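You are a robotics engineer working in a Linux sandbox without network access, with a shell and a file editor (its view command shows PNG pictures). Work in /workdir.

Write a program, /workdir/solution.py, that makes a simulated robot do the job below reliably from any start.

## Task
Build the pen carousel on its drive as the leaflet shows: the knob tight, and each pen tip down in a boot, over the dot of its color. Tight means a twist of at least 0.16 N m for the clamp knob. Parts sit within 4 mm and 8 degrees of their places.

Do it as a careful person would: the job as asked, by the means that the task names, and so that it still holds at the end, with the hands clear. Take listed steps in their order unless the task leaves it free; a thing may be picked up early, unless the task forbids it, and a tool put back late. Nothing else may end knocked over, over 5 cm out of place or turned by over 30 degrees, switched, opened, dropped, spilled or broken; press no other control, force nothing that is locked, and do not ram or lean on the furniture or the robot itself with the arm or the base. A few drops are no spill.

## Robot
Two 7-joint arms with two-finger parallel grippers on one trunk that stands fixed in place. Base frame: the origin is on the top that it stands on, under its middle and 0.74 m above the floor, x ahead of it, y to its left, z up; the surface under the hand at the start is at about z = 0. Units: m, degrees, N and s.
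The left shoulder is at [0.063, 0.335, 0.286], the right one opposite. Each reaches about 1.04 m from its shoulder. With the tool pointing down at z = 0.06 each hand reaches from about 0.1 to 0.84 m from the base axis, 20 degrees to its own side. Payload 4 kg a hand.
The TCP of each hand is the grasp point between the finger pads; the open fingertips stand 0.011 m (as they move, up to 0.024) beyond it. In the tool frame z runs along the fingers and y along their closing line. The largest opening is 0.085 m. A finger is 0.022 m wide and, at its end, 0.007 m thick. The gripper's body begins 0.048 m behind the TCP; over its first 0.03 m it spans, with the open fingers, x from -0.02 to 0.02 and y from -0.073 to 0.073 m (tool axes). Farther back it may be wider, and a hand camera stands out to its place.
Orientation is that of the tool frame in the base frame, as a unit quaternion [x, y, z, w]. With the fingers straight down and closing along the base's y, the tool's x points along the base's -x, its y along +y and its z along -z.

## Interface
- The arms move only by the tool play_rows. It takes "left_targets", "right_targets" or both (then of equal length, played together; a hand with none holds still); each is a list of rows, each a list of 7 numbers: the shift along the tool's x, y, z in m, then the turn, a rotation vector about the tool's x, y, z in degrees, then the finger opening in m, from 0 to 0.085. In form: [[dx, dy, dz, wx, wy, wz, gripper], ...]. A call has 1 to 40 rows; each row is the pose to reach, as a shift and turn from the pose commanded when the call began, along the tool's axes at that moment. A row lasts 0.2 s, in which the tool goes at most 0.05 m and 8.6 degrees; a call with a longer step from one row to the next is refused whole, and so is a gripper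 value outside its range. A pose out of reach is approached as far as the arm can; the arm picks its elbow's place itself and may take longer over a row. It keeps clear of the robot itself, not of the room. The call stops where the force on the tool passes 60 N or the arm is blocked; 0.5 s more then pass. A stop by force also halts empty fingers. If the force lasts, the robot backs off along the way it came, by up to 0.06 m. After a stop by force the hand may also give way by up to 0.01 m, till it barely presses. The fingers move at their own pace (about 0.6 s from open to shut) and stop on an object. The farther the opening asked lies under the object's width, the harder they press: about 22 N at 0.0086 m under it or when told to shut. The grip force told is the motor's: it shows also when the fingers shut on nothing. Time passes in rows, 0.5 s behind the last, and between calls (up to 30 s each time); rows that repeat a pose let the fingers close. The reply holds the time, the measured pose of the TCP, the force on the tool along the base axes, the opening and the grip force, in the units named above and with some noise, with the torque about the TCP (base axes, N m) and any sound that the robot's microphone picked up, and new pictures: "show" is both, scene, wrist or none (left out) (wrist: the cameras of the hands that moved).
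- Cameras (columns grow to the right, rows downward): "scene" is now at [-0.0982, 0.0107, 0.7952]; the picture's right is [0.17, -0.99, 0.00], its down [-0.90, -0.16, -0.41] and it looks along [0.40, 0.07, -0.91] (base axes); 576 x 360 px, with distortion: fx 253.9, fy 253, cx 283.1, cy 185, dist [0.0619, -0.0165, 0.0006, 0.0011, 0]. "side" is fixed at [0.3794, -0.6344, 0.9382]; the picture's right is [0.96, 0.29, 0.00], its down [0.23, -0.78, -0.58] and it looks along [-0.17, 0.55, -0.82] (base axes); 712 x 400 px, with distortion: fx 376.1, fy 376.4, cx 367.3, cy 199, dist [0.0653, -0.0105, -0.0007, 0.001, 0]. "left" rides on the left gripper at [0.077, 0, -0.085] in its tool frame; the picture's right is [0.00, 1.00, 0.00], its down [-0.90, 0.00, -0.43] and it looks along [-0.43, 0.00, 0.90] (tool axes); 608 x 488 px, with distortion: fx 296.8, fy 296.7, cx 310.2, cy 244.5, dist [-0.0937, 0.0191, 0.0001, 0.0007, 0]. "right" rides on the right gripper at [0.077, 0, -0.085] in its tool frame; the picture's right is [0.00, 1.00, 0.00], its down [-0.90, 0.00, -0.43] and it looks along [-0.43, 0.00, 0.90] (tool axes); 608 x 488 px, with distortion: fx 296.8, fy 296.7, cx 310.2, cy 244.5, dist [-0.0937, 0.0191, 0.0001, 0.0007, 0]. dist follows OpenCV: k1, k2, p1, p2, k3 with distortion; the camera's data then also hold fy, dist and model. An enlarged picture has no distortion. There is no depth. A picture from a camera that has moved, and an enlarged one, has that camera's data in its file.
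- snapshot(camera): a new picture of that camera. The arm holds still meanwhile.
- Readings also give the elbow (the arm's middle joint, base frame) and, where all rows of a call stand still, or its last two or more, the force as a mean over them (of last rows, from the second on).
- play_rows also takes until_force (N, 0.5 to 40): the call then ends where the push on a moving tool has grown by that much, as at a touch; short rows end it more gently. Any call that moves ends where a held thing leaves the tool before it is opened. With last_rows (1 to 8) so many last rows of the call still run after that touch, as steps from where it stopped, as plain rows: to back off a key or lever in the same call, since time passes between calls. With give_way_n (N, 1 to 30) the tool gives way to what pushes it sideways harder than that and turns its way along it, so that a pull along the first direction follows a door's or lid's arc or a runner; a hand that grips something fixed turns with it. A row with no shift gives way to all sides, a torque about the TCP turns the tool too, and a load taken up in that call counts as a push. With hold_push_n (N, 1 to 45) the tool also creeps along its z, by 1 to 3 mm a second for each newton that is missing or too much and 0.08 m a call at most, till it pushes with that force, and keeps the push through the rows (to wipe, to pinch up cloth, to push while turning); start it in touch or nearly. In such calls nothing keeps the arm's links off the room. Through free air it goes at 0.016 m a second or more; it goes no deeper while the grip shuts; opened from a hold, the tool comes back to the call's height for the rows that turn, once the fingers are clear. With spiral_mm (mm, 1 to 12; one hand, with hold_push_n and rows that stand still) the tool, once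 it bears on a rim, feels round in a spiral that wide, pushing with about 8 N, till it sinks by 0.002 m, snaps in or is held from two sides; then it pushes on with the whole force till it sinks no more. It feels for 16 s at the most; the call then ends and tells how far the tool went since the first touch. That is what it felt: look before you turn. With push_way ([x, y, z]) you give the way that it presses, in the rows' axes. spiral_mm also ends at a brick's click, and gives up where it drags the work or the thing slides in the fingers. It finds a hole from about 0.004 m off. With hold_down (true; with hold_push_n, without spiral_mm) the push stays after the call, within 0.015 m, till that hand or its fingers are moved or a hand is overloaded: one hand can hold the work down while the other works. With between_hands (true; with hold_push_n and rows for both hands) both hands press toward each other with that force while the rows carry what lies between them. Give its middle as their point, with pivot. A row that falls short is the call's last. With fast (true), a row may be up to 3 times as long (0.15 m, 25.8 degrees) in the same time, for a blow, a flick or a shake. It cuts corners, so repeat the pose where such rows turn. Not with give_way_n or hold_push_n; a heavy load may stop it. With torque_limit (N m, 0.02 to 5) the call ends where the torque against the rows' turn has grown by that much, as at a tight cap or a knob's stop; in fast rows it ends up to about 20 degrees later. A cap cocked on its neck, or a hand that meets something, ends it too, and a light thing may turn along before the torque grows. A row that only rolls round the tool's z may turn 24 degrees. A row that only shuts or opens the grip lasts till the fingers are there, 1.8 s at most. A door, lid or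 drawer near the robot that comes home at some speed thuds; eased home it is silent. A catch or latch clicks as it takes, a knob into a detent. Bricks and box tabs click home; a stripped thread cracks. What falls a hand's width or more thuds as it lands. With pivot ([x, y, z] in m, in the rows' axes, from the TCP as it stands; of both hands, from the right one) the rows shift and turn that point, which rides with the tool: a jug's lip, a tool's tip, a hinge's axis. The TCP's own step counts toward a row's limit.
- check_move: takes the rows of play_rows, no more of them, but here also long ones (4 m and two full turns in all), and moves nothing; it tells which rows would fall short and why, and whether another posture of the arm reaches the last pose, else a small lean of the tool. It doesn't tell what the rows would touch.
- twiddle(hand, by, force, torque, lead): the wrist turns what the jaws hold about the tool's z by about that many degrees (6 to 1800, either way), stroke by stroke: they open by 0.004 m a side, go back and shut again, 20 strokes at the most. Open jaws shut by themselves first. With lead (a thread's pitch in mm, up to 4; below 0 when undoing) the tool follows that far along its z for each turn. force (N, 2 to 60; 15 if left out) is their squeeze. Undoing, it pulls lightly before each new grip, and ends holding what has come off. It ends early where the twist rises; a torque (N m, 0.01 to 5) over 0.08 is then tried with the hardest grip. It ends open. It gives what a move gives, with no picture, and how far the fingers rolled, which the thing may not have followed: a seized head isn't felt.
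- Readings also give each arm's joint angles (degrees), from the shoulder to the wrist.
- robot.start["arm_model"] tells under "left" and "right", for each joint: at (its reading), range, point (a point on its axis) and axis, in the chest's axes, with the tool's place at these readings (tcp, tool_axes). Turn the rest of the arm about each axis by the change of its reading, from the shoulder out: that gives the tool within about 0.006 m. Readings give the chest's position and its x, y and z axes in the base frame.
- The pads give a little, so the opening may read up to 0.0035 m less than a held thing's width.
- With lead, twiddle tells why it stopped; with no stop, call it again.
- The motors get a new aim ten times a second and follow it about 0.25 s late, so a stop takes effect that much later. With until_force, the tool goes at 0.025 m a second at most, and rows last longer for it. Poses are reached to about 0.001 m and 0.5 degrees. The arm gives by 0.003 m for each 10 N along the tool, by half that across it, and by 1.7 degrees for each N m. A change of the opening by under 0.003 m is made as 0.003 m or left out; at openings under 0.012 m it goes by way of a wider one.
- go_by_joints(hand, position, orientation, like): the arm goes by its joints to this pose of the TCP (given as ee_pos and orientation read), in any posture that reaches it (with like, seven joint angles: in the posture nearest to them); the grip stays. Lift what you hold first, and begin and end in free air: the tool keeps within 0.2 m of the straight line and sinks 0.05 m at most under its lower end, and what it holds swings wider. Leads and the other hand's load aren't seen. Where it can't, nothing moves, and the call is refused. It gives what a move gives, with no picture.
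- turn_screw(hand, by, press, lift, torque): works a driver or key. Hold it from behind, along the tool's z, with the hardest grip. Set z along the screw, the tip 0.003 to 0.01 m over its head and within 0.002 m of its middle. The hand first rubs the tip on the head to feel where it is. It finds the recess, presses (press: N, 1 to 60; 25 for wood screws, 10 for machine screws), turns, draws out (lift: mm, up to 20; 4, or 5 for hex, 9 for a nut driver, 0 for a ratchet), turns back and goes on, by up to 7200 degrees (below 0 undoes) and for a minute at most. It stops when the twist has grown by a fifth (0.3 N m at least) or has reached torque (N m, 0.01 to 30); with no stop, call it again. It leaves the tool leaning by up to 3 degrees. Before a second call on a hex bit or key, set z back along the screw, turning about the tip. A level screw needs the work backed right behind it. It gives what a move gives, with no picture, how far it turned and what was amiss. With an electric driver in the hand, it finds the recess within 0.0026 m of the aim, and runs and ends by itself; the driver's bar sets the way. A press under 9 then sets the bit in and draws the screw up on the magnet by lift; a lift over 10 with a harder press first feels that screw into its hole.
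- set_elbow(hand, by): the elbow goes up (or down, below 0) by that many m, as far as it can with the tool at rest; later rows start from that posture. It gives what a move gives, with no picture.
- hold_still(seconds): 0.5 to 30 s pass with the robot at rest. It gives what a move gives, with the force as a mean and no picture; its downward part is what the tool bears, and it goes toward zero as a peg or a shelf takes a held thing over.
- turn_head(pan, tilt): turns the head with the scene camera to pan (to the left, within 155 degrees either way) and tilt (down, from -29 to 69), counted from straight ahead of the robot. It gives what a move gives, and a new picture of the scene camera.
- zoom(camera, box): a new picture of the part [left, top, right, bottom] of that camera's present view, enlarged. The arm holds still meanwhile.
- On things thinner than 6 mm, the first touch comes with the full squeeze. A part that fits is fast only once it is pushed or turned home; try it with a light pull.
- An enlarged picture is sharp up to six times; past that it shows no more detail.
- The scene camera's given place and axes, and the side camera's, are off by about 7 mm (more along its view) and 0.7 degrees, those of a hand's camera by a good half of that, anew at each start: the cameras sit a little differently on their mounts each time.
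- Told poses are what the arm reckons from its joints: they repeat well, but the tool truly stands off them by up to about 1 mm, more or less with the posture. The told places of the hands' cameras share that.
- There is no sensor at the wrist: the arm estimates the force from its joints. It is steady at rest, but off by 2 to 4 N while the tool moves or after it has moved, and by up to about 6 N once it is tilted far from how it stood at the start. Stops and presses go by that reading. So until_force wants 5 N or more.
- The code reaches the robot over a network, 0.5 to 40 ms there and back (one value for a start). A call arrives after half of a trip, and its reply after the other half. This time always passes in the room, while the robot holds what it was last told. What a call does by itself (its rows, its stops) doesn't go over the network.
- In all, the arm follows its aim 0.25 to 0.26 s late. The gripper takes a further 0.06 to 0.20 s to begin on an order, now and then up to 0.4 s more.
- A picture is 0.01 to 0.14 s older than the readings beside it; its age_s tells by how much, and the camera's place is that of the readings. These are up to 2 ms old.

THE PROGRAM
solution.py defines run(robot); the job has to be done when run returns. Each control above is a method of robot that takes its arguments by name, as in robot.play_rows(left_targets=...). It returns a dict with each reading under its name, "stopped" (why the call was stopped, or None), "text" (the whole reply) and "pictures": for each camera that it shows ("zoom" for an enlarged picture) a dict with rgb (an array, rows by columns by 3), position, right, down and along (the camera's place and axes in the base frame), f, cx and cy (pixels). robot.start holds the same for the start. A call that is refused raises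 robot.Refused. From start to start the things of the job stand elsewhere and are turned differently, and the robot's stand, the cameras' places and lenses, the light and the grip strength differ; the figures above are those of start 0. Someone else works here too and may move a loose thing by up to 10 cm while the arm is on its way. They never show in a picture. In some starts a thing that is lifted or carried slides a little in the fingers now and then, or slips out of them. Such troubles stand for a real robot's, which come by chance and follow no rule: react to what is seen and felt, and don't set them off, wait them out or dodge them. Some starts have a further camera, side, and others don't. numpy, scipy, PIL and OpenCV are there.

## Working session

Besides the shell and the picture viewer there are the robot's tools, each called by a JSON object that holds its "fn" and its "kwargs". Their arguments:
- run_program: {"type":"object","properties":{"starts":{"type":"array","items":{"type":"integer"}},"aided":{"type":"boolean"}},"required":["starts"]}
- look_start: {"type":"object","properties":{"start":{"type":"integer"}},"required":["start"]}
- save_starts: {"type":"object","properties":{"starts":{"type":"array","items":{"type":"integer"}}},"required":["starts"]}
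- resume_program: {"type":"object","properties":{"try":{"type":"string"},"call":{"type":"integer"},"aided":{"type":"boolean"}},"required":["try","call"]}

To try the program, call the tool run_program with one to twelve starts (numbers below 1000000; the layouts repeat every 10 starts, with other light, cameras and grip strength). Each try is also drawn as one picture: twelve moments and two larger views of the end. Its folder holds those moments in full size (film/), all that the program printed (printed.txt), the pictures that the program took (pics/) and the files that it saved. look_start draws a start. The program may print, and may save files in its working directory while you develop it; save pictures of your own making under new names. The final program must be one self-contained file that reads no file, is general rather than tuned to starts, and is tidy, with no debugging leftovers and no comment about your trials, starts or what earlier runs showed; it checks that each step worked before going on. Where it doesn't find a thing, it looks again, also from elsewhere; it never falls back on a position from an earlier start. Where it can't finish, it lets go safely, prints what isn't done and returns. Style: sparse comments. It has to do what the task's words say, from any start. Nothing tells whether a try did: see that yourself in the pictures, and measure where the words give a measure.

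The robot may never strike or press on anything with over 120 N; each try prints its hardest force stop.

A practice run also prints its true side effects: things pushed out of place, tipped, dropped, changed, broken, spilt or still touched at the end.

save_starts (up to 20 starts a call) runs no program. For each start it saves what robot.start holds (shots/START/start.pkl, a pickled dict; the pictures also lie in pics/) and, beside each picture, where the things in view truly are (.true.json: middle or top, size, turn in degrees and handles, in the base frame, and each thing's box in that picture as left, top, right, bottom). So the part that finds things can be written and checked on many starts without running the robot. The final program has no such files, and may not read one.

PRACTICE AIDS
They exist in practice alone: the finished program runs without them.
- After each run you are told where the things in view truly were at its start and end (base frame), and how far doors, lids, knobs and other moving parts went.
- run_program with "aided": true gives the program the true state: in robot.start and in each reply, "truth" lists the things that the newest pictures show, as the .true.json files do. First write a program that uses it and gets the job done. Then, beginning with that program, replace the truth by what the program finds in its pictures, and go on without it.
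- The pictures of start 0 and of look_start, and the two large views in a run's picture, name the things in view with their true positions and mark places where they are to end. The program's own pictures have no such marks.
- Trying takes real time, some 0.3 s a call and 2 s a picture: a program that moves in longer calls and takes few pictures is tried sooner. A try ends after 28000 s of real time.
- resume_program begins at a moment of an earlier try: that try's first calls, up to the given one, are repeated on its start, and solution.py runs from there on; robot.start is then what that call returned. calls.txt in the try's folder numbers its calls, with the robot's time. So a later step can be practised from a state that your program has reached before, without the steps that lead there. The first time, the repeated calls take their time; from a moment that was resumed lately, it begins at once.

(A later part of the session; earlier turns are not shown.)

```bash
cd /workdir && cat src/f_survey*
```

```text
RACK_TOP, RACK_HALF, WOOD = 0.034, (0.0897, 0.0422), np.array([0.66, -0.75, 0, 0])


def find_rack(views):
    """The wooden rack as a block, or None."""
    points = GRID + RACK_TOP * UP
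    shown = sum(view.at(np.ones(view.size[::-1], np.float32), points) for view in views)
    wood = (sum(view.at(view.maps.wood, points) for view in views) / np.maximum(shown, 1)).astype(np.float32)
    offsets, best = patch(0, 0.12, CELL), (0.5, None)
    for yaw in range(0, 180, 5):
        beyond = outside(block((0, 0), 0, 0, RACK_HALF, yaw), offsets)
        inner, outer = beyond <= 0, (beyond > 0.004) & (beyond < 0.02)
        score = cv2.filter2D(wood, -1, (inner / inner.sum() - 2 * outer / outer.sum()).astype(np.float32))
        if score.max() > best[0]:
            best = score.max(), (points[np.unravel_index(score.argmax(), score.shape)], rot("z", yaw))
    if best[1] is None:
        return None
    centre, frame = best[1]
    corners = np.array([[1, 1, 0], [-1, 1, 0], [-1, -1, 0], [1, -1, 0], [1, 1, 0]]) * [*RACK_HALF, 0] @ frame.T + centre
    border = np.vstack([np.linspace(a, b, 42)[1:-1] for a, b in zip(corners, corners[1:])])
    ways = np.repeat(unit(np.diff(corners, axis=0)), 40, 0)
    view = min(views, key=lambda v: np.abs(v.pixel(border) - v.size / 2).max() + 1000 * apart(v.place, centre))
    p, axes, _ = fit_edges([(view, view.cover())], lambda _, p, axes: (p + border @ axes.T, ways @ axes.T),
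                           np.eye(3)[:2], [UP], centre, (0.006, 0.004, 0.002))
    return block(p + axes @ centre, RACK_TOP, 0, RACK_HALF, bearing((axes @ frame)[:, 0]))


def tabs(centre, way, reach):
    """The low tabs, with their screws, that hold a fixture down."""
    places = [at_height(centre, 0) + side * reach * heading(way) for side in (-1, 1)]
    return [b for p in places for b in (block(p, 0.003, 0, (0.011, 0.011), way), block(p, 0.006, 0.0045))]


def hull(prism):
    return np.vstack([rim(prism, z) for z in np.linspace(0, min(prism[6], 0.3), 4)])


def trade_dots(pens):
    """Shares out these pens' dots anew where their colours clearly call for it; True if any pen got another."""
    dots = [pen.dot for pen in pens]
    cost = np.array([pen.unlike[dots] for pen in pens]) - 0.08 * np.eye(len(pens))
    print("   colour", dots, np.diag(cost).round(2) + 0.08)  # DEV
    trades = [(pens[i], dots[j]) for i, j in zip(*linear_sum_assignment(cost)) if i != j]
    for pen, dot in trades:
        pen.dot, pen.fitted = dot, False
    return bool(trades)


class Lookout:
    """Keeps the room's account up to date from the hands' cameras."""

    def __init__(self, robot):
        self.robot, self.room = robot, Room()
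        self.arms = left, right = [Arm(robot, name, self.room) for name in ("left", "right")]
        left.other, right.other = right, left
        mast_and_back = block((-0.3, 0), 0.9, 0.05, (0.3, 0))
        self.room.posts = [block(arm.shoulder, 0.33, 0.048) for arm in self.arms] + [mast_and_back]
        self.drive = self.flats = None
        self.busy, self.dead_ends = left, 0

    def loose(self):
        return [part for part in self.room.parts if not part.fitted]

    def loose_pens(self):
        return [part for part in self.loose() if part.kind == "pen"]

    def park(self, arm):
        place = np.array([0.36, 0.33 if arm.side > 0 else -0.45, 0.4])
        if np.linalg.norm(arm.p - place) > 0.01:
            if not arm.go_to(place, tool_axes([0])):
                raise Trouble("the %s arm can't get out of the way" % arm.name)
            arm.at_rest = arm.bulk()

    def use(self, arm):
        self.busy = arm.other
        self.park(arm.other)
        self.busy = arm

    def sweep(self, arm, shift):
        """Pictures of the arm's half of the table."""
        self.use(arm)
        views = []
        for turn, y in enumerate((0.32, 0.08) if arm.side > 0 else (-0.42, -0.15)):
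            for x, tilt in ((0.43, 0), (0.29, 0), (0.17, 10))[::1 - 2 * turn]:
                if arm.go_to([x + shift, y - shift * arm.side, 0.34], tool_axes([0], tilt)):
                    views.append(arm.zoom([124, 0, 484, 290]))
        return views

    def survey(self):
        views = []
        for arm in self.arms[::-1]:
            for shift in (0, 0.04, -0.04):
                own = self.sweep(arm, shift)
                if self.learn_drive(arm, own):
                    break
            else:
                raise Trouble("the drive's dots don't show")
            views += own
        self.map_room(views)

    def learn_drive(self, arm, views):
        """Looks at the drive from three sides; False if it doesn't show well."""
        score, rough = max((spot_drive(view) for view in views), key=lambda spot: spot[0], default=(0, None))
        rough = rough if self.drive is None else self.drive
        if score < 0.35 and self.drive is None:
            return False
        from_drive = np.linalg.norm(GRID[..., :2] - rough[:2], axis=-1)
        self.room.to_unknown = np.maximum(self.room.to_unknown, 0.21 - from_drive)
        self.room.fixtures = [block(rough, 0.105, 0.02)]
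        close = []
        for spin, z in ((-100, 0.16), (0, 0.19), (100, 0.17)):
            frames = tool_axes(bearing(rough[:3] - arm.shoulder) + spin * arm.side + np.array([-10, 10]))
            if arm.go_to(at_height(rough, z) - 0.03 * frames[..., 0], frames):
                close.append(arm.look(rough[:3], 0.1))
        return self.adjust(arm, views, close, rough)

    def adjust(self, arm, views, close, rough):
        """Sets the arm's camera mount and colours, and its offset from the arm that saw the drive first."""
        drive, mount, dots, error = calibrate(views + close, rough)
        print("cal", arm.name, drive, mount, len(dots), round(error, 2))  # DEV
        if len(dots) < 18 or error > 0.6 or len({dot[0] for dot in dots}) < 8:
            return False
        self.drive = drive if self.drive is None else self.drive
        arm.mount, arm.offset, arm.palette = mount, drive[:3] - self.drive[:3], Palette(views, dots)
        arm.p = arm.p - arm.offset
        for view in views:
            view.place, view.palette = view.place - arm.offset, arm.palette
        return True

    def map_room(self, views):
        """Enters the fixtures, the free ground and the parts."""
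        room, drive = self.room, self.drive
        round_plate = at_height(drive, 0) + 0.09 * heading(drive[3] + 45 * np.arange(8) + np.array([[-4], [0], [4]]))
        bare = np.max([view.at(view.maps.mat, round_plate) for view in views], 0).sum(0)
        self.flats = drive[3] + 45 * np.argmax(bare[:4] + bare[4:])
        room.fixtures = [block(drive, DRIVE_TOP, 0.005, (0.0735, 0.0735), self.flats),
                         block(drive, 0.09, 0, (0.006, 0.006), self.flats), block(drive, 0.102, 0.003)]
        room.fixtures += tabs(drive, self.flats + 90, 0.0895)
        room.rack = find_rack(views)
        if room.rack:
            room.fixtures += [room.rack] + tabs(room.rack, room.rack[2], 0.1005)
        found = pick_out([part for view in views for part in self.candidates(view)])
        free = sum(view.at(view.maps.mat, GRID) > 0.6 for view in views) > 0
        for prism in room.fixtures + [b for part in found if part.score > 0.72 for b in part.blocks()]:
            free |= outside(prism, GRID) < 0.02
        free = ndimage.binary_opening(free, iterations=2)
        room.wall = max(0.5, float(np.median(np.where(free, GRID[..., 1], 0).max(1)[100:150])) - 0.02)
        free |= GRID[..., 0] < 0.12
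        labels, _ = ndimage.label(~free)
        free |= np.bincount(labels.ravel())[labels] * CELL ** 2 < 0.003
        room.enter_ground(free, drive)
        self.take_stock(found)

    def sight(self, view, skip=None):
        """A view with its cover by all known things but one."""
        solids = [hull(prism) for prism in self.room.posts]
        solids += [rim(b, z) for b in self.room.fixtures for z in np.arange(b[6], min(b[6], 0.025) - 1e-6, -0.004)]
        return view, view.cover(solids + [s for part in self.room.parts if part is not skip for s in part.solids()])

    def detect(self, sight, kinds=SHAPES):
        return detect(*sight, self.room.posts + [b for b in self.room.fixtures if b[6] > 0.02], kinds)

    def candidates(self, view):
        sight = self.sight(view)
        parts = [refine([sight], part) for part in self.detect(sight)]
        for part in parts:
            part.score = (part.score + part.support) / 2 + 0.01 * math.log(view.focal / view.depth(part.p) / 1000)
            if part.kind == "pen":
                part.unlike = unlike_dots([sight], part)
        return parts

    def take_stock(self, found):
        """Keeps the likeliest of these parts, as many as the kit has, and gives each pen its dot."""
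        found = sorted((part for part in found if part.score > 0.55 and self.room.free_radius(part.middle) > 0.008),
                       key=lambda part: -part.score)
        for kind in TINTS:
            self.room.parts += [part for part in found if part.kind == kind][:8 if kind == "boot" else 1]
        pens = [part for part in found if part.kind == "pen"]
        cost = np.reshape([np.minimum(pen.unlike, 1.5) - 3 * pen.score for pen in pens], (-1, 8))
        for i, dot in zip(*linear_sum_assignment(cost)):
            if pens[i].unlike[dot] < 1.2:
                pens[i].dot = int(dot)
                self.room.parts.append(pens[i])

    def track(self, views, part):
        """Corrects a loose part's place from close views; False if it doesn't lie there like that."""
        def merit(fit):
            pitch = max(abs(fit.axes[2, 2]) - max(abs(part.axes[2, 2]), 0.15) - 0.03, 0)
            shift = max(apart(fit.middle, part.middle) - 0.008, 0)
            return fit.support - 0.03 * (fit.axes[:, 2] @ part.axes[:, 2] < 0) - pitch - 5 * shift

        sights = [self.sight(view, part) for view in views]
        found = refine(sights, part)
        first = merit(found)  # DEV
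        if merit(found) < 0.85:
            guesses = [part.moved(0.005 * way, np.eye(3)) for way in ROUND[::8]] + self.detect(sights[0], [part.kind])
            fits = [refine(sights, guess) for guess in guesses if apart(guess.middle, part.middle) < 0.02]
            found = max([found] + fits, key=merit)
        if part.kind == "pen":
            found = max(found, refine(sights, found.flipped()), key=merit)
        print("   track", part.kind, (found.middle - part.middle) * 1000, "%.2f" % first, round(merit(found), 2), "flipped" * bool(found.axes[:, 2] @ part.axes[:, 2] < 0), "open %.2f" % openness(sights, found) * (part.kind == "boot"))  # DEV
        if merit(found) < 0.62 or (part.kind == "boot" and abs(found.axes[2, 2]) > 0.9 and openness(sights, found) < 0):
            return False
        part.p, part.axes = found.p, found.axes
        return True

    def likeness(self, view, part):
        """How far each pixel has the part's colour, where no known thing of that colour explains it."""
        room, dots = self.room, tint_of(chroma(60 * view.palette.dots), view.palette.dots.mean(1))
        own, *tints = [dots[p.dot] if p.kind == "pen" else TINTS[p.kind] for p in [part] + room.parts]
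        things = [(tint, other.solids()) for tint, other in zip(tints, room.parts)]
        things += [(tint, [place + DOT_RADIUS * ROUND]) for tint, place in zip(dots, dot_places(self.drive))]
        things += [(TINTS["guide"], [hull(prism) for prism in room.fixtures if prism is not room.rack])]
        things += [(tint, [hull(room.rack)]) for tint in (TINTS["knob"], WOOD) if room.rack]
        alike = [s for tint, solids in things if tint @ own > 0.6 for s in solids]
        known = view.cover([hull(prism) for prism in room.posts] + alike)
        known = ndimage.maximum_filter(known, int(view.focal / 100) | 3) > -1
        coloured = ndimage.binary_fill_holes((view.maps.tint @ own > 0.75) & ~known)
        return np.where(known, UNSURE, coloured).astype(np.float32)

    def spots(self, views, part):
        """Where the views show unexplained patches of the part's colour and size."""
        spots = []
        for view in views:
            coloured = (self.likeness(view, part) > 0.5).astype(np.uint8)
            patches = cv2.morphologyEx(coloured, cv2.MORPH_OPEN, np.ones((4, 4)))
            _, _, sizes, middles = cv2.connectedComponentsWithStats(patches)
            for area, spot in zip(sizes[1:, cv2.CC_STAT_AREA], view.ground(middles[1:], 0.01)):
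                share = area * (view.depth(spot) / view.focal / part.radius) ** 2 / math.pi
                spots += [spot] if 0.25 < share < 5 and self.room.free_radius(spot) > 0.004 else []
        return spots

    def overview(self, place):
        for arm in (self.busy, self.busy.other):
            self.use(arm)
            frames = tool_axes(bearing(place - arm.shoulder) + np.arange(-135, 136, 45))
            if arm.go_to(at_height(place, 0.28), frames):
                return [arm.zoom([124, 0, 484, 290])]
        return []

    def circle(self, spot):
        """Close views of a spot from three sides, or from two if no more can be reached."""
        frames = tool_axes(np.arange(0, 360, 20)[:, None], np.array([15, 0, -20, -45])).reshape(-1, 3, 3)
        places = spot - 0.16 * frames[..., 2]
        rays = unit(places + frames @ LENS - spot)
        lines = spot + rays[:, None] * np.geomspace(0.01, 0.2, 10)[:, None]
        barred = (self.room.gaps(np.dstack([lines, 0 * lines[..., 0]])) <= 0).mean(1)
        novelty, views = np.minimum(0.4 + np.linalg.norm(rays[:, :2], axis=1), 0.9), []
        for arm in (self.busy, self.busy.other):
            self.use(arm)
            while len(views) < 3:
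                new = novelty > 0.35
                if not arm.go_to(places[new], frames[new], 3 * (novelty - barred)[new]):
                    break
                views.append(arm.look(spot, 0.075))
                novelty = np.minimum(novelty, np.linalg.norm(rays - unit(views[-1].place - spot), axis=1))
            if len(views) > 1:
                return views
        return []

    def hunt(self, part, spot):
        """Enters the part if it lies near the spot, in whatever way."""
        sights = [self.sight(view) for view in self.circle(spot)]
        print("hunt", part.kind, part.dot, spot, len(sights))  # DEV
        guesses = [guess for sight in sights[:2] for guess in self.detect(sight, [part.kind])]
        likeness, rack = [self.likeness(view, part) for view, _ in sights], self.room.rack
        found = sights and locate(sights, likeness, part, spot, guesses)
        if sights and not found and part.kind == "pen" and rack and outside(rack, spot) < 0.03:
            found = sticking_out(sights, likeness, part, rack, spot)
        if found:
            found.dot = part.dot
            self.room.parts.append(found)
        return bool(found)

    def find(self, kind, dot, place):
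        """Looks for a missing part round a place, on the drive, all over the mat and along the rack."""
        part, tried, rack = Part(kind, place, np.eye(3), dot), [], self.room.rack
        shift = (0.0, 0.04, -0.04)[self.dead_ends % 3]
        for arm in (None, self.busy, self.busy.other):
            spots = self.spots(self.sweep(arm, shift) if arm else self.overview(place), part)
            spots = sorted(spots, key=lambda spot: apart(spot, place))
            on_drive = [at_height(self.drive, 0.04)] * (apart(place, self.drive) < 0.15)
            for spot in spots[:3] + on_drive + spots[3:8] * bool(arm):
                if all(apart(spot, other) > 0.025 for other in tried):
                    tried.append(spot)
                    if self.hunt(part, spot):
                        return
        edge = rim(block(rack, 0, 0, (0.04, RACK_HALF[1] + 0.005), rack[2]), 0.008)[::12] if rack else []
        if not any(self.hunt(part, spot) for spot in sorted(edge, key=lambda spot: apart(spot, place))):
            self.dead_ends += 1
```

```bash
cd /workdir && cat src/g_plan*
```

```text
Seat = namedtuple("Seat", "kind dot")
Plan = namedtuple("Plan", "cost arm part p axes q width opening stroke", defaults=[None])
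# A part's width where it is held, the fingertips' height on it, its seat's height, and from how high it may fall in.
Fit = namedtuple("Fit", "width hold seat fall")
FITS = {"wheel": Fit(0.028, 0.011, 0.029, 0.003), "boot": Fit(0.016, 0.011, 0.0335, 0.0022),
        "sleeve": Fit(0.025, 0.006, 0.053, 0.025), "guide": Fit(0.028, 0.009, 0.07, 0.003),
        "knob": Fit(0.0292, 0.013, 0.0975, 0.0025), "pen": Fit(0.012, 0.044, 0.042, 0.014)}
# Lean toward the cap, the fingertips' distance from the nib, greatest sideways lean and drawback for a lying pen.
PEN_HOLDS = [(57, 0.0405, 16, 0), (45, 0.0435, 16, 0.1), (35, 0.047, 16, 0.4), (20, 0.048, 16, 0.2),
             (0, 0.0485, 24, 0.2), (-20, 0.052, 24, 0.6), (-35, 0.055, 16, 0.8), (0, 0.058, 24, 0.8),
             (25, COLLAR, 0, 0.1), (0, COLLAR, 24, 0), (-25, COLLAR, 0, 0.1),
             (35, 0.015, 16, 0.8), (20, 0.0175, 24, 0.6), (0, 0.021, 24, 0.1), (-20, 0.0215, 8, 0.1),
             (-40, 0.024, 8, 0.2), (-57, 0.028, 16, 0.3), (20, 0.011, 24, 1), (0, 0.011, 24, 0.8),
             (0, 0, 24, 5), (0, -0.003, 0, 6), (0, 0.062, 24, 5)]
# Lean toward the top, and drawback, for any other part that lies on its side.
TOPPLED_HOLDS = [(45, 0), (35, 0.2), (55, 0.2), (20, 2), (0, 2), (-30, 2.2)]
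BACK_OFF, CARRY, HOVER, NIB_WIDTH = 0.085, 0.07, 0.125, 0.0055


def tip_height(tilt, roll=0, opening=0.0):
    """The middle of the fingertips over the ground, with their lowest corner just clear of it."""
    return 0.0015 + np.sin(np.radians(np.abs([tilt, roll]))) @ [0.011, opening / 2 + 0.005]


def standing_holds(part):
    fit, inverted = FITS[part.kind], part.axes[2, 2] < 0
    stand = part.flipped() if inverted else part
    leans = [(-45, 0), (45, 0)] if inverted else [(tilt, 0) for tilt in (0, -15, 15, -30, 30)]
    for tilt, aside in leans + [(0, aside) for aside in (-0.008, -0.005, 0.005, 0.008)]:
        tip = stand.along(max(part.height / 2 if inverted and tilt else fit.hold, tip_height(tilt)))
        drawback = abs(tilt) / 25 + (200 * aside) ** 2 + 2.5 * (inverted and not tilt)
        for axes in stand.axes @ tool_axes(np.arange(0, 360, 15), tilt):
            yield tip + aside * axes[:, 0], axes, fit.width, drawback


def lying_holds(part):
    fit, way = FITS[part.kind], bearing(part.axes[:, 2])
    lowest = max(np.vstack(part.solids())[:, 2].min(), 0)
    toppled = [(lean, 0.62 * part.height, 16 * (lean == 0), drawback) for lean, drawback in TOPPLED_HOLDS]
    for lean, distance, most_roll, drawback in PEN_HOLDS if part.kind == "pen" else toppled:
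        on_axis = part.along(distance)
        width = 2 * part.radius if distance == COLLAR else fit.width if distance > 0 else NIB_WIDTH
        ground = max(lowest, on_axis[2] - part.radius - 0.003)
        tip = at_height(on_axis, ground + max(tip_height(lean), part.radius - 0.007))
        centre = at_height(on_axis, min(on_axis[2], part.middle[2]))
        for turn, tilt in ((180, -lean), (0, lean)):
            yield tip, tool_axes(way + turn, tilt), width, drawback + 0.2 * (not turn)
            for roll in range(-most_roll, most_roll + 1, 8):
                depth = min(centre[2] - ground - tip_height(lean, roll, width), 0.0025)
                yield (centre + depth * tool_axes(way + turn, 0, roll)[:, 2], tool_axes(way + turn, tilt, roll), width,
                       drawback + 1 + abs(roll) / 12 + abs(lean) / 60)
    by_the_ends = tool_axes(way + np.array([[-90], [90]]), np.arange(-45, 46, 15)).reshape(-1, 3, 3)
    for axes in by_the_ends if part.kind != "pen" else []:
        for depth, aside in itertools.product((0.003, -0.002), (0, -0.005, 0.005)):
            tip = part.middle + depth * axes[:, 2] + aside * axes[:, 0]
            yield tip, axes, part.height, 3 + abs(axes[2, 0]) + 60 * (abs(aside) - depth)


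def holds(part):
    """Ways to take a resting part: the middle of the fingertips, tool axes, width and drawback."""
    return list(standing_holds(part) if abs(part.axes[2, 2]) > 0.77 else lying_holds(part))


def strokes(pen, way, length):
    """Ways to push a lying pen with the shut fingers, or to roll it under them: TCP, tool axes, stroke and drawback."""
    rear = pen.middle - way * ((pen.middle - np.vstack(pen.solids())) @ way).max()
    leans = [(tilt, 0) for tilt in range(-45, 46, 15)] + [(0, roll) for roll in (-35, -20, 20, 35)]
    for spin, (tilt, roll) in itertools.product(range(0, 360, 90), leans):
        axes = tool_axes(bearing(way) + spin, tilt, roll)
        for rise, aside in itertools.product((0.0005, 0.005), (0, -0.004, 0.004, -0.009, 0.009)):
            p = at_height(rear, tip_height(tilt, roll) + rise) + aside * np.cross(UP, way) - fingertip(0) * axes[:, 2]
            balls = posed(hand_balls(0), p, axes)
            low = balls[balls[:, 2] < 0.014]
            lead = ((low[:, :3] - rear) @ way + low[:, 3]).max()
            drawback = abs(tilt) / 45 + abs(roll) / 25 + 100 * rise + (150 * aside) ** 2
            yield p - (lead + 0.003) * way, axes, (length + 0.003) * way, drawback
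        rolls = tilt == roll == spin % 180 == 0 and abs(way @ pen.axes[:, 2]) < 0.5 and length < 0.017
        for aside in (0, -0.003, 0.003) if rolls else []:
            p = pen.middle + (pen.radius + fingertip(0)) * UP + aside * axes[:, 1] + (0.0085 - length) * way
            yield p, axes, 2 * length * way, 0.7 + 100 * abs(aside)


class Planner(Lookout):
    """Chooses arms, grips and postures."""

    def __init__(self, robot):
        super().__init__(robot)
        self.laid = Counter()

    def carrier(self):
        """The wheel or guide that went onto the spindle last."""
        return next((part for part in self.room.parts[::-1] if part.fitted and part.large), None)

    def seated(self, seat, spin=0.0, rise=0.0):
        carrier = self.carrier()
        centre = carrier.p if carrier else self.drive[:3]
        if seat.dot is not None:
            play = wrap(bearing(carrier.axes[:, 0]) - self.flats, 45)
            centre = centre + 0.042 * heading(self.drive[3] + play + 45 * seat.dot)
        return Part(seat.kind, at_height(centre, FITS[seat.kind].seat + rise), rot("z", self.flats + spin), seat.dot)

    def rate(self, arm, p, axes, opening, rise, skip=()):
        """The cost of working at each of these poses, and the postures backed off from it, at it and risen."""
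        back = p - BACK_OFF * axes[..., 2]
        path = np.stack([back, p, p + rise * UP, (back + p + 0.035 * UP) / 2], 1)
        balls = posed(hand_balls(opening), path[:, [0, 1, 3]], axes[:, None])
        gap = self.room.gaps(balls, skip).min((1, 2))
        lowest = (balls[:, 1, :, 2] - balls[:, 1, :, 3] * np.where(balls[:, 1, :, 3] > 0.01, 1.2, 0.7)).min(1)
        cost, q = np.full(len(p), np.inf), np.zeros((len(p), 3, 7))
        free = np.flatnonzero((gap > 0.001) & (lowest > 0))
        if len(free):
            q[free], merit = arm.posture(path[free, :3], axes[free, None])
            cramped = 2.5 * np.maximum(1 - gap[free] / 0.008, 0) ** 2 + 0.3 * np.maximum(1 - gap[free] / 0.02, 0)
            across = 4 * np.maximum(-arm.side * p[free, 1] - 0.12, 0)
            cost[free] = np.where(merit > 0, cramped + across + 1.5 * (1 - merit) ** 2, np.inf)
        for failed in arm.failed:
            same = (np.linalg.norm(p - failed.p, axis=1) < 0.006) & (axes[..., 2] @ failed.axes[:, 2] > 0.98)
            cost += 1.5 * same + 0.5 * (np.abs(q[:, 1] - failed.q[1]).max(1) < 25)
        return cost, q

    def grips(self, part, arms, skip):
        """Plans to take a part, the cheapest first."""
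        options, plans = holds(part), []
        for width in {option[2] for option in options}:
            tips, axes, _, drawback = map(np.array, zip(*(option for option in options if option[2] == width)))
            p = tips - fingertip(width) * axes[..., 2]
            for arm in arms:
                for room, risk in ((0.012, 0), (0.007, 0.25), (0.004, 0.7)):
                    cost, q = self.rate(arm, p, axes, width + room, CARRY, skip)
                    cost += drawback + risk + np.abs(q[:, 0] - arm.q).max(1) / 200 + 0.2 * (arm is not self.busy)
                    plans += [Plan(cost[i], arm, part, p[i], axes[i], q[i], width, width + room)
                              for i in np.flatnonzero(np.isfinite(cost))]
        return sorted(plans, key=lambda plan: plan.cost)

    def placing(self, arm, load, seat, width, q_now, skip=()):
        """The cheapest plan to seat a part that lies like load in the tool frame, or None."""
        targets = [self.seated(seat, spin, min(FITS[seat.kind].fall / 4, 0.003))
                   for spin in np.arange(0, 360, 90 if load.large else 15)]
        axes = np.array([target.axes @ load.axes.T for target in targets])
        if axes[0, 2, 2] > -0.5 or abs(axes[0, 2, 1]) > 0.3:
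            return None
        p = targets[0].p - axes @ load.p
        cost, q = self.rate(arm, p, axes, width + 0.005, HOVER - targets[0].p[2], skip)
        cost += np.abs(q[:, 2] - q_now).max(1) / 200
        i = cost.argmin()
        plan = Plan(cost[i], arm, targets[i], p[i], axes[i], q[i], width, width + 0.005)
        return plan if np.isfinite(plan.cost) else None

    def plan_grip(self, part, seat, arms, detour):
        """The best grip, counting the way into the seat or else a detour by the mat; None if there is none."""
        best = None
        for plan in self.grips(part, arms, [part]):
            if best and plan.cost > best.cost - 0.2:
                break
            load = part.within(plan.p, plan.axes)
            onward = seat and self.placing(plan.arm, load, seat, plan.width, plan.q[2], [part])
            cost = plan.cost + (onward.cost if onward else detour * bool(seat))
            if not best or cost < best.cost:
                best = plan._replace(cost=cost)
        return best

    def plan_stroke(self, pen, moved, way, length, arms):
        """The best stroke on a pen, once it has been moved like that; it may brush other pens aside."""
        p, axes, stroke, drawback = map(np.array, zip(*strokes(moved, way, length)))
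        plans = []
        for arm in arms:
            cost, q = self.rate(arm, p, axes, 0, CARRY, [pen])
            cost += self.rate(arm, p + stroke, axes, 0, 0, self.loose_pens())[0] / 2
            cost += drawback + np.abs(q[:, 0] - arm.q).max(1) / 200
            i = cost.argmin()
            if np.isfinite(cost[i]):
                plans.append(Plan(cost[i], arm, pen, p[i], axes[i], q[i], length, 0, stroke[i]))
        return min(plans, key=lambda plan: plan.cost, default=None)

    def plan_nudge(self, pen, arms):
        """The first of the fewest strokes that make a lying pen easier to grip; None if there is no need or no way."""
        def hardship(part):
            return min([plan.cost for plan in self.grips(part, self.arms, [pen])] + [20])

        def blocked(part):
            balls = part.balls()
            return (self.room.gaps(balls, pens) < least).any() or self.room.gaps(balls, [pen]).min() < -0.003

        if pen.kind != "pen" or abs(pen.axes[2, 2]) > 0.4 or (now := hardship(pen)) < 4:
            return None
        pens, ways = self.loose_pens(), heading(bearing(pen.axes[:, 2]) + np.array([90, -90, 180]))
        least = np.minimum(self.room.gaps(pen.balls(), pens), 0.002) - 0.001
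        depth, lengths = (2, (5, 10, 15, 25)) if now < 20 else (5, (4, 6.5, 9, 11.5, 15, 20, 25, 30))
        front, seen = [(pen, None, 1)], [pen.p]
        for _ in range(depth):
            reached = []
            for (start, first, spent), way in itertools.product(front, ways):
                for length in np.array(lengths) / 1000:
                    moved = start.moved(length * way, np.eye(3))
                    if blocked(moved):
                        break
                    new = all(apart(moved.p, p) > 0.002 for p in seen)
                    if new and (plan := self.plan_stroke(pen, start, way, length, arms)):
                        seen.append(moved.p)
                        reached.append((moved, first or plan, spent + plan.cost / 4 + 20 * length))
            cost, first = min(((hardship(moved) + spent, first) for moved, first, spent in reached),
                              key=lambda pair: pair[0], default=(now, None))
            if cost < now:
                return first._replace(cost=cost)
            front = reached[::1 + len(reached) // 20]
        return None

    def plan_for(self, part, seat, arms):
        detour, nudge = 4 + 3 * self.laid[seat], self.plan_nudge(part, arms)
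        if nudge:
            return nudge._replace(cost=nudge.cost + detour * bool(seat))
        return self.plan_grip(part, seat, arms, detour)

    def free_spots(self, arm):
        """Spots of the mat that lie well apart, the roomiest and handiest first."""
        spots = patch(np.array([0.33, 0, 0.02]), 0.48, 0.03).reshape(-1, 3)
        spots = spots[np.abs(spots[:, 0] - 0.33) < 0.2]
        room = self.room.gaps(np.column_stack([spots, np.full(len(spots), 0.05)])) + 0.05
        stretch = np.abs(np.linalg.norm(spots - arm.shoulder, axis=1) - 0.48)
        effort = np.linalg.norm(spots - arm.p, axis=1) / 2 + stretch - 8 * room
        chosen = []
        for i in np.argsort(effort):
            if room[i] > 0.03 and all(apart(spots[i], other) > 0.08 for other in chosen):
                chosen.append(spots[i])
        return chosen

    def laying(self, arm, load, seat, width):
        """A plan to put the load on a free spot of the mat, so that it can be taken well from there; or None."""
        tilts = np.arange(-60, 61)
        rise = (tool_axes(0, tilts) @ load.axes[:, 2])[:, 2]
        stands = load.kind != "pen" and rise.max() > 0.99
        tilt = tilts[rise.argmax() if stands else (np.abs(rise) + np.abs(tilts) / 300).argmin()]
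        frames, hand = tool_axes(np.arange(0, 360, 30), tilt), hand_balls(width + 0.008)
        height = max(0.0007 - (np.vstack(load.solids()) @ frames[0, 2]).min(),
                     (1.25 * hand[:, 3] - hand[:, :3] @ frames[0, 2]).max())
        best, enough = None, 3.0
        for spot in self.free_spots(arm):
            p = (spot - frames @ load.middle) * [1, 1, 0] + height * UP
            cost, q = self.rate(arm, p, frames, width + 0.008, CARRY)
            cost += np.abs(q[:, 2] - arm.q).max(1) / 200
            for i in np.argsort(cost)[:np.isfinite(cost).sum()]:
                laid = load.moved(p[i], frames[i])
                again = self.plan_grip(laid, seat, self.arms, 12)
                total = cost[i] + (again.cost if again else 15)
                if not best or total < best.cost:
                    best = Plan(total, arm, laid, p[i], frames[i], q[i], width, width + 0.008)
                enough += 0.1
                if best.cost < enough:
                    return best
        return best
```

```bash
cd /workdir && cat src/h_job*; cat x11.py; cat t3.py
```

```text
# The pens of the leaflet's last two steps, as their dots' colours relative to the mat.
PEN_STEPS = [
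    {"orange": (2.9, 0.93, 0.14), "purple": (0.8, 0.21, 1.66), "blue": (0.11, 0.5, 2.0), "green": (0.17, 1.16, 0.4)},
    {"yellow": (3.3, 2.6, 0.48), "brown": (0.74, 0.3, 0.14), "red": (2.1, 0.24, 0.22), "black": (0.17, 0.2, 0.24)}]
KNOB_DOWN, KNOB_TORQUE, TIGHT = 0.09, 0.3, 0.2


class Builder(Planner):
    def __init__(self, robot):
        super().__init__(robot)
        self.steps = [[Seat("wheel", None)], [Seat("boot", dot) for dot in range(8)]]
        self.steps += [[Seat(kind, None)] for kind in ("sleeve", "guide", "knob")]
        self.names, self.lost, self.tight = {}, [], False

    def add_pen_steps(self):
        names = [name for step in PEN_STEPS for name in step]
        colours = [colour for step in PEN_STEPS for colour in step.values()]
        dots = linear_sum_assignment([mismatch(colour, self.busy.palette.dots) for colour in colours])[1]
        pens = [Seat("pen", int(dot)) for dot in dots]
        self.names = {seat: name + " pen" for seat, name in zip(pens, names)}
        self.steps += [pens[:4], pens[4:]]

    def name(self, thing):
        return self.names.get((thing.kind, thing.dot), thing.kind)

    def empty(self, seats):
        filled = [(part.kind, part.dot) for part in self.room.parts if part.fitted]
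        return [seat for seat in seats if seat not in filled]

    def matching(self, seat):
        return [part for part in self.loose()
                if part.kind == seat.kind and (part.kind != "pen" or part.dot == seat.dot)]

    def sits(self, part, seat):
        seated = self.seated(seat)
        off = part.along(part.height) - seated.along(part.height)
        return math.hypot(*off[:2]) < 0.003 and abs(off[2]) < 0.002 and part.axes[2, 2] > 0.992

    def lose(self, part):
        self.room.parts.remove(part)
        self.lost.append((part.kind, part.dot, part.middle))

    def choose(self, seats):
        """A plan, and its seat if any: for what has fallen onto the drive, the handiest part, or one in its way."""
        seats = seats[:1] if seats[0].kind == "boot" else seats
        pairs = [(part, seat) for seat in seats for part in self.matching(seat)]
        strays = [part for part in self.loose() if apart(part.middle, self.drive) < 0.07]
        if strays:
            pairs = [(part, dict(pairs).get(part) if len(strays) == 1 else None) for part in strays]
        if not pairs:
            self.lost.append((*seats[0], self.drive[:3]))
            raise Trouble("the %s isn't in sight" % self.name(seats[0]))
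        plans = []
        for part, seat in sorted(pairs, key=lambda pair: -pair[0].p[1] * self.busy.side):
            plan = self.plan_for(part, seat, self.arms)
            plans += [(plan, seat)] if plan else []
            if plan and plan.cost < 2.5:
                break
        if not plans:
            return self.plan_room(pairs[0][0], seats[0].kind if strays else None), None
        plan, seat = min(plans, key=lambda pair: pair[0].cost)
        for other in self.loose() if plan.cost > 7.5 else []:
            easier = 0 < apart(other.middle, plan.part.middle) < 0.03 and self.plan_for(other, None, self.arms)
            if easier and easier.cost < plan.cost - 4.5:
                return easier, None
        return plan, seat

    def plan_room(self, stuck, kind):
        """A plan to take away a neighbour of a part, loose or of that kind."""
        for part in sorted(self.room.parts, key=lambda part: apart(part.middle, stuck.middle)):
            if 0 < apart(part.middle, stuck.middle) < 0.07 and (not part.fitted or part.kind == kind):
                plan = self.plan_for(part, None, self.arms)
                if plan:
                    return plan
        self.lose(stuck)
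        self.dead_ends += 1
        raise Trouble("the fingers have no room at the " + self.name(stuck))

    def come_near(self, plan):
        """Goes to where the grip begins; gives the view from there, after one from above if that one is flat."""
        arm, middle, views = plan.arm, plan.part.middle, []
        back, radius = -BACK_OFF * plan.axes[:, 2], 0.07 if plan.part.large else 0.05
        self.use(arm)
        if unit(plan.p + back + plan.axes @ LENS - middle)[2] < 0.7:
            frames = tool_axes(bearing(plan.axes[:, 0]) + np.arange(-90, 91, 30), -15)
            views += [arm.look(middle, radius)] if arm.go_to(middle - 0.14 * frames[..., 2], frames) else []
        arm.reach(plan, back, plan.q[0])
        return views + [arm.look(middle, radius)]

    def approach(self, plan, seat):
        """Goes near the part and looks at it; gives the plan for the part as it lies now."""
        part = plan.part
        for attempt in range(5):
            arm, views = plan.arm, self.come_near(plan)
            if not self.track(views, part):
                self.lose(part)
                raise Trouble("the %s isn't where it was" % self.name(part))
            if part.kind == "pen" and not part.fitted:
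                part.unlike = unlike_dots([self.sight(views[0], part)], part)
                if trade_dots(self.loose_pens()):
                    raise Trouble("a pen has another colour than it seemed")
            for other in self.loose():
                if other is not part and apart(other.middle, part.middle) < 0.04:
                    self.track(views, other)
            plan = self.plan_for(part, seat, [arm]) or self.plan_for(part, seat, [arm.other])
            if not plan:
                break
            if plan.arm is arm and np.abs(plan.q[0] - arm.q).max() < 12:
                return plan
            if plan.arm is arm and attempt > 1:
                arm.reach(plan, -BACK_OFF * plan.axes[:, 2], plan.q[0])
                return plan
        raise Trouble("there is no good grip on the " + self.name(part))

    def descend(self, plan):
        """Goes to a plan's pose from straight above it."""
        arm = plan.arm
        arm.move(plan.p + 0.035 * UP, plan.axes, opening=plan.opening)
        if arm.stopped or arm.lower(plan.p) > 0.0025 or apart(arm.p, plan.p) > 0.003:
            arm.shun(plan)
            raise Trouble("the fingers didn't get down to the " + self.name(plan.part))

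    def nudge(self, plan):
        arm, pen, before = plan.arm, plan.part, plan.part.middle
        print("nudge", pen.dot, arm.name, "cost %.1f" % plan.cost, pen.middle, plan.width, plan.stroke, plan.p, round(math.degrees(math.asin(plan.axes[2, 0]))))  # DEV
        arm.grip(0)
        self.descend(plan)
        rolling = np.linalg.norm(plan.stroke) > 1.9 * plan.width
        start = plan.p - 0.002 * rolling * UP
        arm.move(start)
        arm.move(start + plan.stroke, step=0.003, until_force=15)
        pen.p += (0.8 if rolling else 1) * plan.width * unit(plan.stroke)
        arm.move(arm.aim[0] + 0.035 * UP, step=0.012)
        arm.move(plan.p - BACK_OFF * plan.axes[:, 2], opening=0.03)
        if not self.track([arm.look(pen.middle, 0.05)], pen):
            self.lose(pen)
        elif apart(pen.middle, before) < 0.002:
            arm.shun(plan)

    def way_out(self, part):
        """The level shift that draws a part out from under the rack."""
        rack, points = self.room.rack, np.vstack(part.solids())
        if not rack or part.middle[2] > RACK_TOP or outside(rack, points).min() > 0:
            return np.zeros(3)
        centre, way = at_height(rack, 0), heading(rack[2] + 90)
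        way = way * np.sign((part.middle - centre) @ way)
        return way * min(RACK_HALF[1] + 0.004 - ((points - centre) @ way).min(), 0.05)

    def take(self, plan):
        arm, part = plan.arm, plan.part
        print("take", part.kind, part.dot, arm.name, "cost %.1f" % plan.cost, part.middle, plan.width, plan.opening, round(math.degrees(math.asin(plan.axes[2, 0]))))  # DEV
        self.descend(plan)
        arm.grip(max(plan.width - 0.008, 0))
        if arm.stopped or arm.squeeze < 2 or not arm.opening + 0.0015 < arm.width < plan.width + 0.006:
            arm.shun(plan)
            raise Trouble("the fingers didn't get the " + self.name(part))
        self.room.parts.remove(part)
        arm.load = part.within(arm.p, arm.axes)
        arm.load.fitted = False
        if abs(arm.load.axes[1, 2]) < 0.5:
            arm.load.p[1] -= arm.load.along(FITS[part.kind].hold)[1]
        out = self.way_out(part)
        for shift, step in [(out + 0.002 * UP, 0.008)] * bool(out.any()) + [(out + CARRY * UP, 0.015)]:
            arm.move(plan.p + shift, step=step)
            arm.check_load()

    def look_at_load(self, arm):
        """Corrects how the load sits in the fingers; False if it has slid too far to tell."""
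        part = arm.load.moved(arm.p, arm.axes)
        if part.kind == "boot":
            part.shape = part.shape * [1, 1, 1, 0.88, 1, 0.88]
        view = arm.look(part.middle, 0.06 if part.large else 0.035)
        sights, closing = [(view, view.cover())], arm.axes[:, 1]
        if part.kind == "pen":
            found = fit_held_pen(sights, part, closing)
            steady = found.support > 0.5
        else:
            across, spin = np.cross(closing, unit(part.middle - view.place)), [part.axes[:, 2]] * part.large
            found = fit_part(sights, part, [closing, across], spin)
            tipped = fit_part(sights, found, [closing, across], [closing] + spin,
                              reaches=(0.002, 0.001, 0.0007, 0.0005))
            slid = (found.middle - part.middle) @ across
            steady = found.support > 0.3 and abs(slid) < 0.0015 and tipped.axes[:, 2] @ part.axes[:, 2] > 0.992
            found.p -= slid * across
        print("   load", part.kind, arm.axes.T @ (found.middle - part.middle) * 1000, "%.2f" % found.support, Rotation.from_matrix(part.axes @ found.axes.T).as_rotvec(degrees=True) @ arm.axes, steady)  # DEV
        if steady:
            found.shape = arm.load.shape
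            arm.load = found.within(arm.p, arm.axes)
        return steady

    def look_at_carrier(self, arm):
        """Corrects the pose of the wheel or guide, which have some play on the spindle."""
        carrier = self.carrier()
        if carrier:
            view = arm.look(carrier.middle, 0.065)
            centred = Part(carrier.kind, at_height(self.drive, carrier.p[2]), carrier.axes)
            found = fit_part([self.sight(view, carrier)], centred, view.across(carrier.middle), [UP],
                             reaches=(0.0025, 0.001, 0.0007))
            play = wrap(bearing(found.axes[:, 0]) - self.flats, 45)
            print("   carrier", (found.p - centred.p) * 1000, "%.1f %.2f" % (play, found.support))  # DEV
            if found.support > 0.5 and apart(found.p, self.drive) < 0.0025 and abs(play) < 4:
                carrier.p, carrier.axes = at_height(found.p, carrier.p[2]), found.axes

    def deliver(self, arm, seat, width):
        """Puts the load into its seat; False if it doesn't go in as it is held."""
        plan, misses = self.placing(arm, arm.load, seat, width, arm.q), 0
        for attempt in range(5):
            if not plan or misses > 1:
                break
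            if attempt == 0 or np.abs(plan.q[2] - arm.q).max() > 12:
                arm.reach(plan, (HOVER - plan.part.p[2]) * UP, plan.q[2])
            if not self.look_at_load(arm):
                break
            self.look_at_carrier(arm)
            plan = self.placing(arm, arm.load, seat, width, arm.q)
            if not plan or np.abs(plan.q[2] - arm.q).max() > 12:
                continue
            above = plan.p + (HOVER - plan.part.p[2]) * UP
            arm.move(above, plan.axes)
            arm.check_load()
            rise = plan.part.p[2] - FITS[seat.kind].seat
            fall = rise + arm.lower(plan.p)
            if seat.kind == "boot" and FITS["boot"].fall <= fall < 0.01 and arm.squeeze > 2:
                print("   feel", "%.1f" % (fall * 1000), (arm.p - plan.p) * 1000)  # DEV
                fall = rise + arm.feel_in(plan.p)
            print("   seat", seat, "fall %.1f" % (fall * 1000), "cost %.1f" % plan.cost, (arm.p - plan.p) * 1000)  # DEV
            if arm.squeeze < 2:
                raise Trouble("the %s slipped out" % self.name(seat))
            if fall < FITS[seat.kind].fall:
                self.release(plan)
                self.confirm(arm, plan.part)
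                return True
            misses += 1
            arm.move(above, step=0.015)
            arm.check_load()
        return False

    def release(self, plan):
        arm = plan.arm
        arm.grip(plan.opening)
        arm.load = None
        self.room.parts.append(plan.part)
        arm.move(arm.aim[0] + 0.035 * UP, step=0.015)
        arm.move(plan.p - BACK_OFF * plan.axes[:, 2])

    def confirm(self, arm, part):
        """Counts a part that was just let go as fitted, if it shows in its seat."""
        part.p[2] = FITS[part.kind].seat
        view = arm.look(part.middle, 0.07 if part.large else 0.035)
        found = fit_part([self.sight(view, part)], part, view.across(part.middle), [UP] * part.large,
                         reaches=(0.003, 0.0015, 0.0007))
        print("   confirm", part.kind, (found.middle - part.middle) * 1000, round(found.support, 2))  # DEV
        if found.support < 0.55 or np.linalg.norm(found.middle - part.middle) > 0.002:
            self.lose(part)
            raise Trouble("the %s doesn't seem to sit right" % self.name(part))
        part.p, part.axes, part.fitted = at_height(found.p, part.p[2]), found.axes, True

    def review(self, kind):
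        """Looks at the carousel from all sides; False if a part of that kind doesn't sit in its own seat."""
        views, good = self.circle(at_height(self.drive, 0.05)), True
        parts = [part for part in self.room.parts if part.kind == kind and part.fitted]
        for part in parts:
            sights = [self.sight(view, part) for view in views]
            found, part.unlike = fit_part(sights, part, np.eye(3)), unlike_dots(sights, part)
            print("   review", kind, part.dot, (found.middle - self.seated(Seat(kind, part.dot)).middle) * 1000, round(found.support, 2))  # DEV
            upside_down = kind == "pen" and wrong_way(sights, found)
            print("   nib %.2f" % pointedness(sights, found)) if kind == "pen" else 0  # DEV
            if found.support < 0.5 or upside_down or not self.sits(found, Seat(kind, part.dot)):
                self.lose(part)
                good = False
        return good and not (kind == "pen" and trade_dots(parts))

    def set_down(self, arm, seat):
        plan = self.laying(arm, arm.load, seat, arm.width)
        if not plan:
            raise Trouble("there is no free spot for the " + self.name(arm.load))
        print("lay", plan.part.middle, "cost %.1f" % plan.cost)  # DEV
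        arm.reach(plan, CARRY * UP, plan.q[2])
        arm.lower(plan.p)
        self.release(plan)
        self.laid[seat] += 1
        plan.part.p[2] -= np.vstack(plan.part.solids())[:, 2].min()

    def tighten(self):
        """Screws the knob down, with the arm whose elbow has room to swing."""
        arm, knob = self.arms[1], next(part for part in self.room.parts if part.kind == "knob")
        self.use(arm)
        p = knob.along(0.011 + fingertip(0.03))
        arm.grip(0.042)
        if not arm.go_to(p + 0.04 * UP, tool_axes(bearing(p - arm.shoulder) + np.array([30, 60]))):
            raise Trouble("the knob is out of reach")
        if arm.lower(p) > 0.002:
            raise Trouble("the fingers met something at the knob")
        stops = 0
        for _ in range(8):
            stops += arm.twist(KNOB_TORQUE) > TIGHT
            if stops == 2:
                break
        arm.move(arm.p + 0.05 * UP, opening=0.042)
        knob.p[2] = KNOB_DOWN
        found = fit_part([self.sight(view, knob) for view in self.circle(at_height(self.drive, 0.08))], knob, np.eye(3))
        print("   knob", found.p, round(found.support, 2), stops)  # DEV
        self.tight = stops == 2 and found.support > 0.45 and abs(found.p[2] - KNOB_DOWN) < 0.002
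        if not self.tight:
            knob.p[2] = (KNOB_DOWN + FITS["knob"].seat) / 2
            raise Trouble("the knob isn't down and tight")

    def free_hand(self):
        """After a setback: lifts the hand clear, and puts down what it still holds."""
        arm = self.busy
        if arm.load is None or arm.squeeze < 2 or arm.width < 0.001:
            if arm.load is not None:
                self.lost.append((arm.load.kind, arm.load.dot, arm.load.moved(arm.p, arm.axes).middle))
            arm.load = None
            if arm.squeeze > 1 or arm.opening < 0.012:
                arm.grip(arm.width + 0.006)
        if arm.p[2] < 0.15:
            arm.move(at_height(arm.p, 0.16), step=0.02)
        if arm.load is not None:
            arm.check_load()
            self.set_down(arm, None)

    def advance(self, step):
        """One try to get on with a step; True once it is done and checked."""
        while self.lost:
            self.find(*self.lost[0])
            del self.lost[0]
        for seat in self.empty(step):
            for part in self.matching(seat):
                if self.sits(part, seat):
                    part.fitted, part.dot = True, seat.dot
        if self.empty(step):
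            plan, seat = self.choose(self.empty(step))
            plan = self.approach(plan, seat)
            if plan.stroke is not None:
                self.nudge(plan)
                return False
            self.take(plan)
            if not (seat and self.deliver(plan.arm, seat, plan.width)):
                self.set_down(plan.arm, seat)
            return False
        if step[0].kind == "knob":
            self.tighten()
        return len(step) == 1 or self.review(step[0].kind)

    def carry_out(self, step):
        trouble = None
        for _ in range(14 + 6 * len(step)):
            if trouble and self.dead_ends > 7:
                break
            try:
                if trouble:
                    self.free_hand()
                trouble = None
                if self.advance(step):
                    return
            except Exception as setback:
                print("TROUBLE", setback if isinstance(setback, Trouble) else __import__("traceback").format_exc()[-600:].replace(";", ","))  # DEV
                trouble = setback
        raise trouble or Trouble("the %s doesn't go in" % step[0].kind)

    def build(self):
        for arm in self.arms:
            self.park(arm)
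        self.survey()
        self.add_pen_steps()
        for step in self.steps:
            lacking = [seat for i, seat in enumerate(step) if len(self.matching(seat)) <= i * (seat.kind == "boot")]
            self.lost += [(*seat, self.drive[:3]) for seat in lacking]
        for step in self.steps[:-1] + [self.steps[-2] + self.steps[-1]]:
            self.carry_out(step)

    def withdraw(self):
        """Puts down what is still held, and takes the hand away."""
        for _ in range(3):
            with contextlib.suppress(Trouble):
                self.free_hand()
                self.park(self.busy)
                return
        arm = self.busy
        if arm.load is not None:
            arm.lower(at_height(arm.p, 0.02))
            arm.grip(arm.width + 0.01)
            arm.move(arm.p + 0.12 * UP)

    def undone(self):
        """What is still to do, in words."""
        left = ["fit the " + self.name(seat) for step in self.steps for seat in self.empty(step)]
        left += ["tighten the knob"] * (not self.tight) + ["fit the pens"] * (not self.names)
        return ", ".join(task + " (%d times)" % count * (count > 1) for task, count in Counter(left).items())


def run(robot):
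    job = Builder(robot)
    try:
        job.build()
        print("Done: the carousel is built and the knob is tight.")
    except Exception as trouble:
        print("Not done (%s). Left to do: %s." % (trouble, job.undone() or "a last check"))
    job.withdraw()
from x7 import *
def world2(run,k,i0,cls=None):
    L=load(run); job=(cls or Builder)(Fake(k%10)); V=[]
    for arm in job.arms: job.park(arm)
    for arm in job.arms[::-1]:
        W=[view(l) for l in L[i0:i0+18] if l['hand']==arm.name]
        rough=job.drive if job.drive is not None else max(map(spot_drive,W[:6]),key=lambda t:t[0])[1]
        assert job.adjust(arm,W[:6],W[6:],rough); V+=W[:6]
    job.map_room(V)
    return L,V,job
if __name__=='__main__':
    L,V,job=world2(sys.argv[1],int(sys.argv[1].split('start')[1]),int(sys.argv[2]))
    cv2.imwrite('v/a.png',picture(job,V))
    P=job.room.parts
    print({n:sum(p.kind==n for p in P) for n in SHAPES})
final_run = run
def run(robot):
    robot = Spy(robot)
    try: final_run(robot)
    finally: dump()
```

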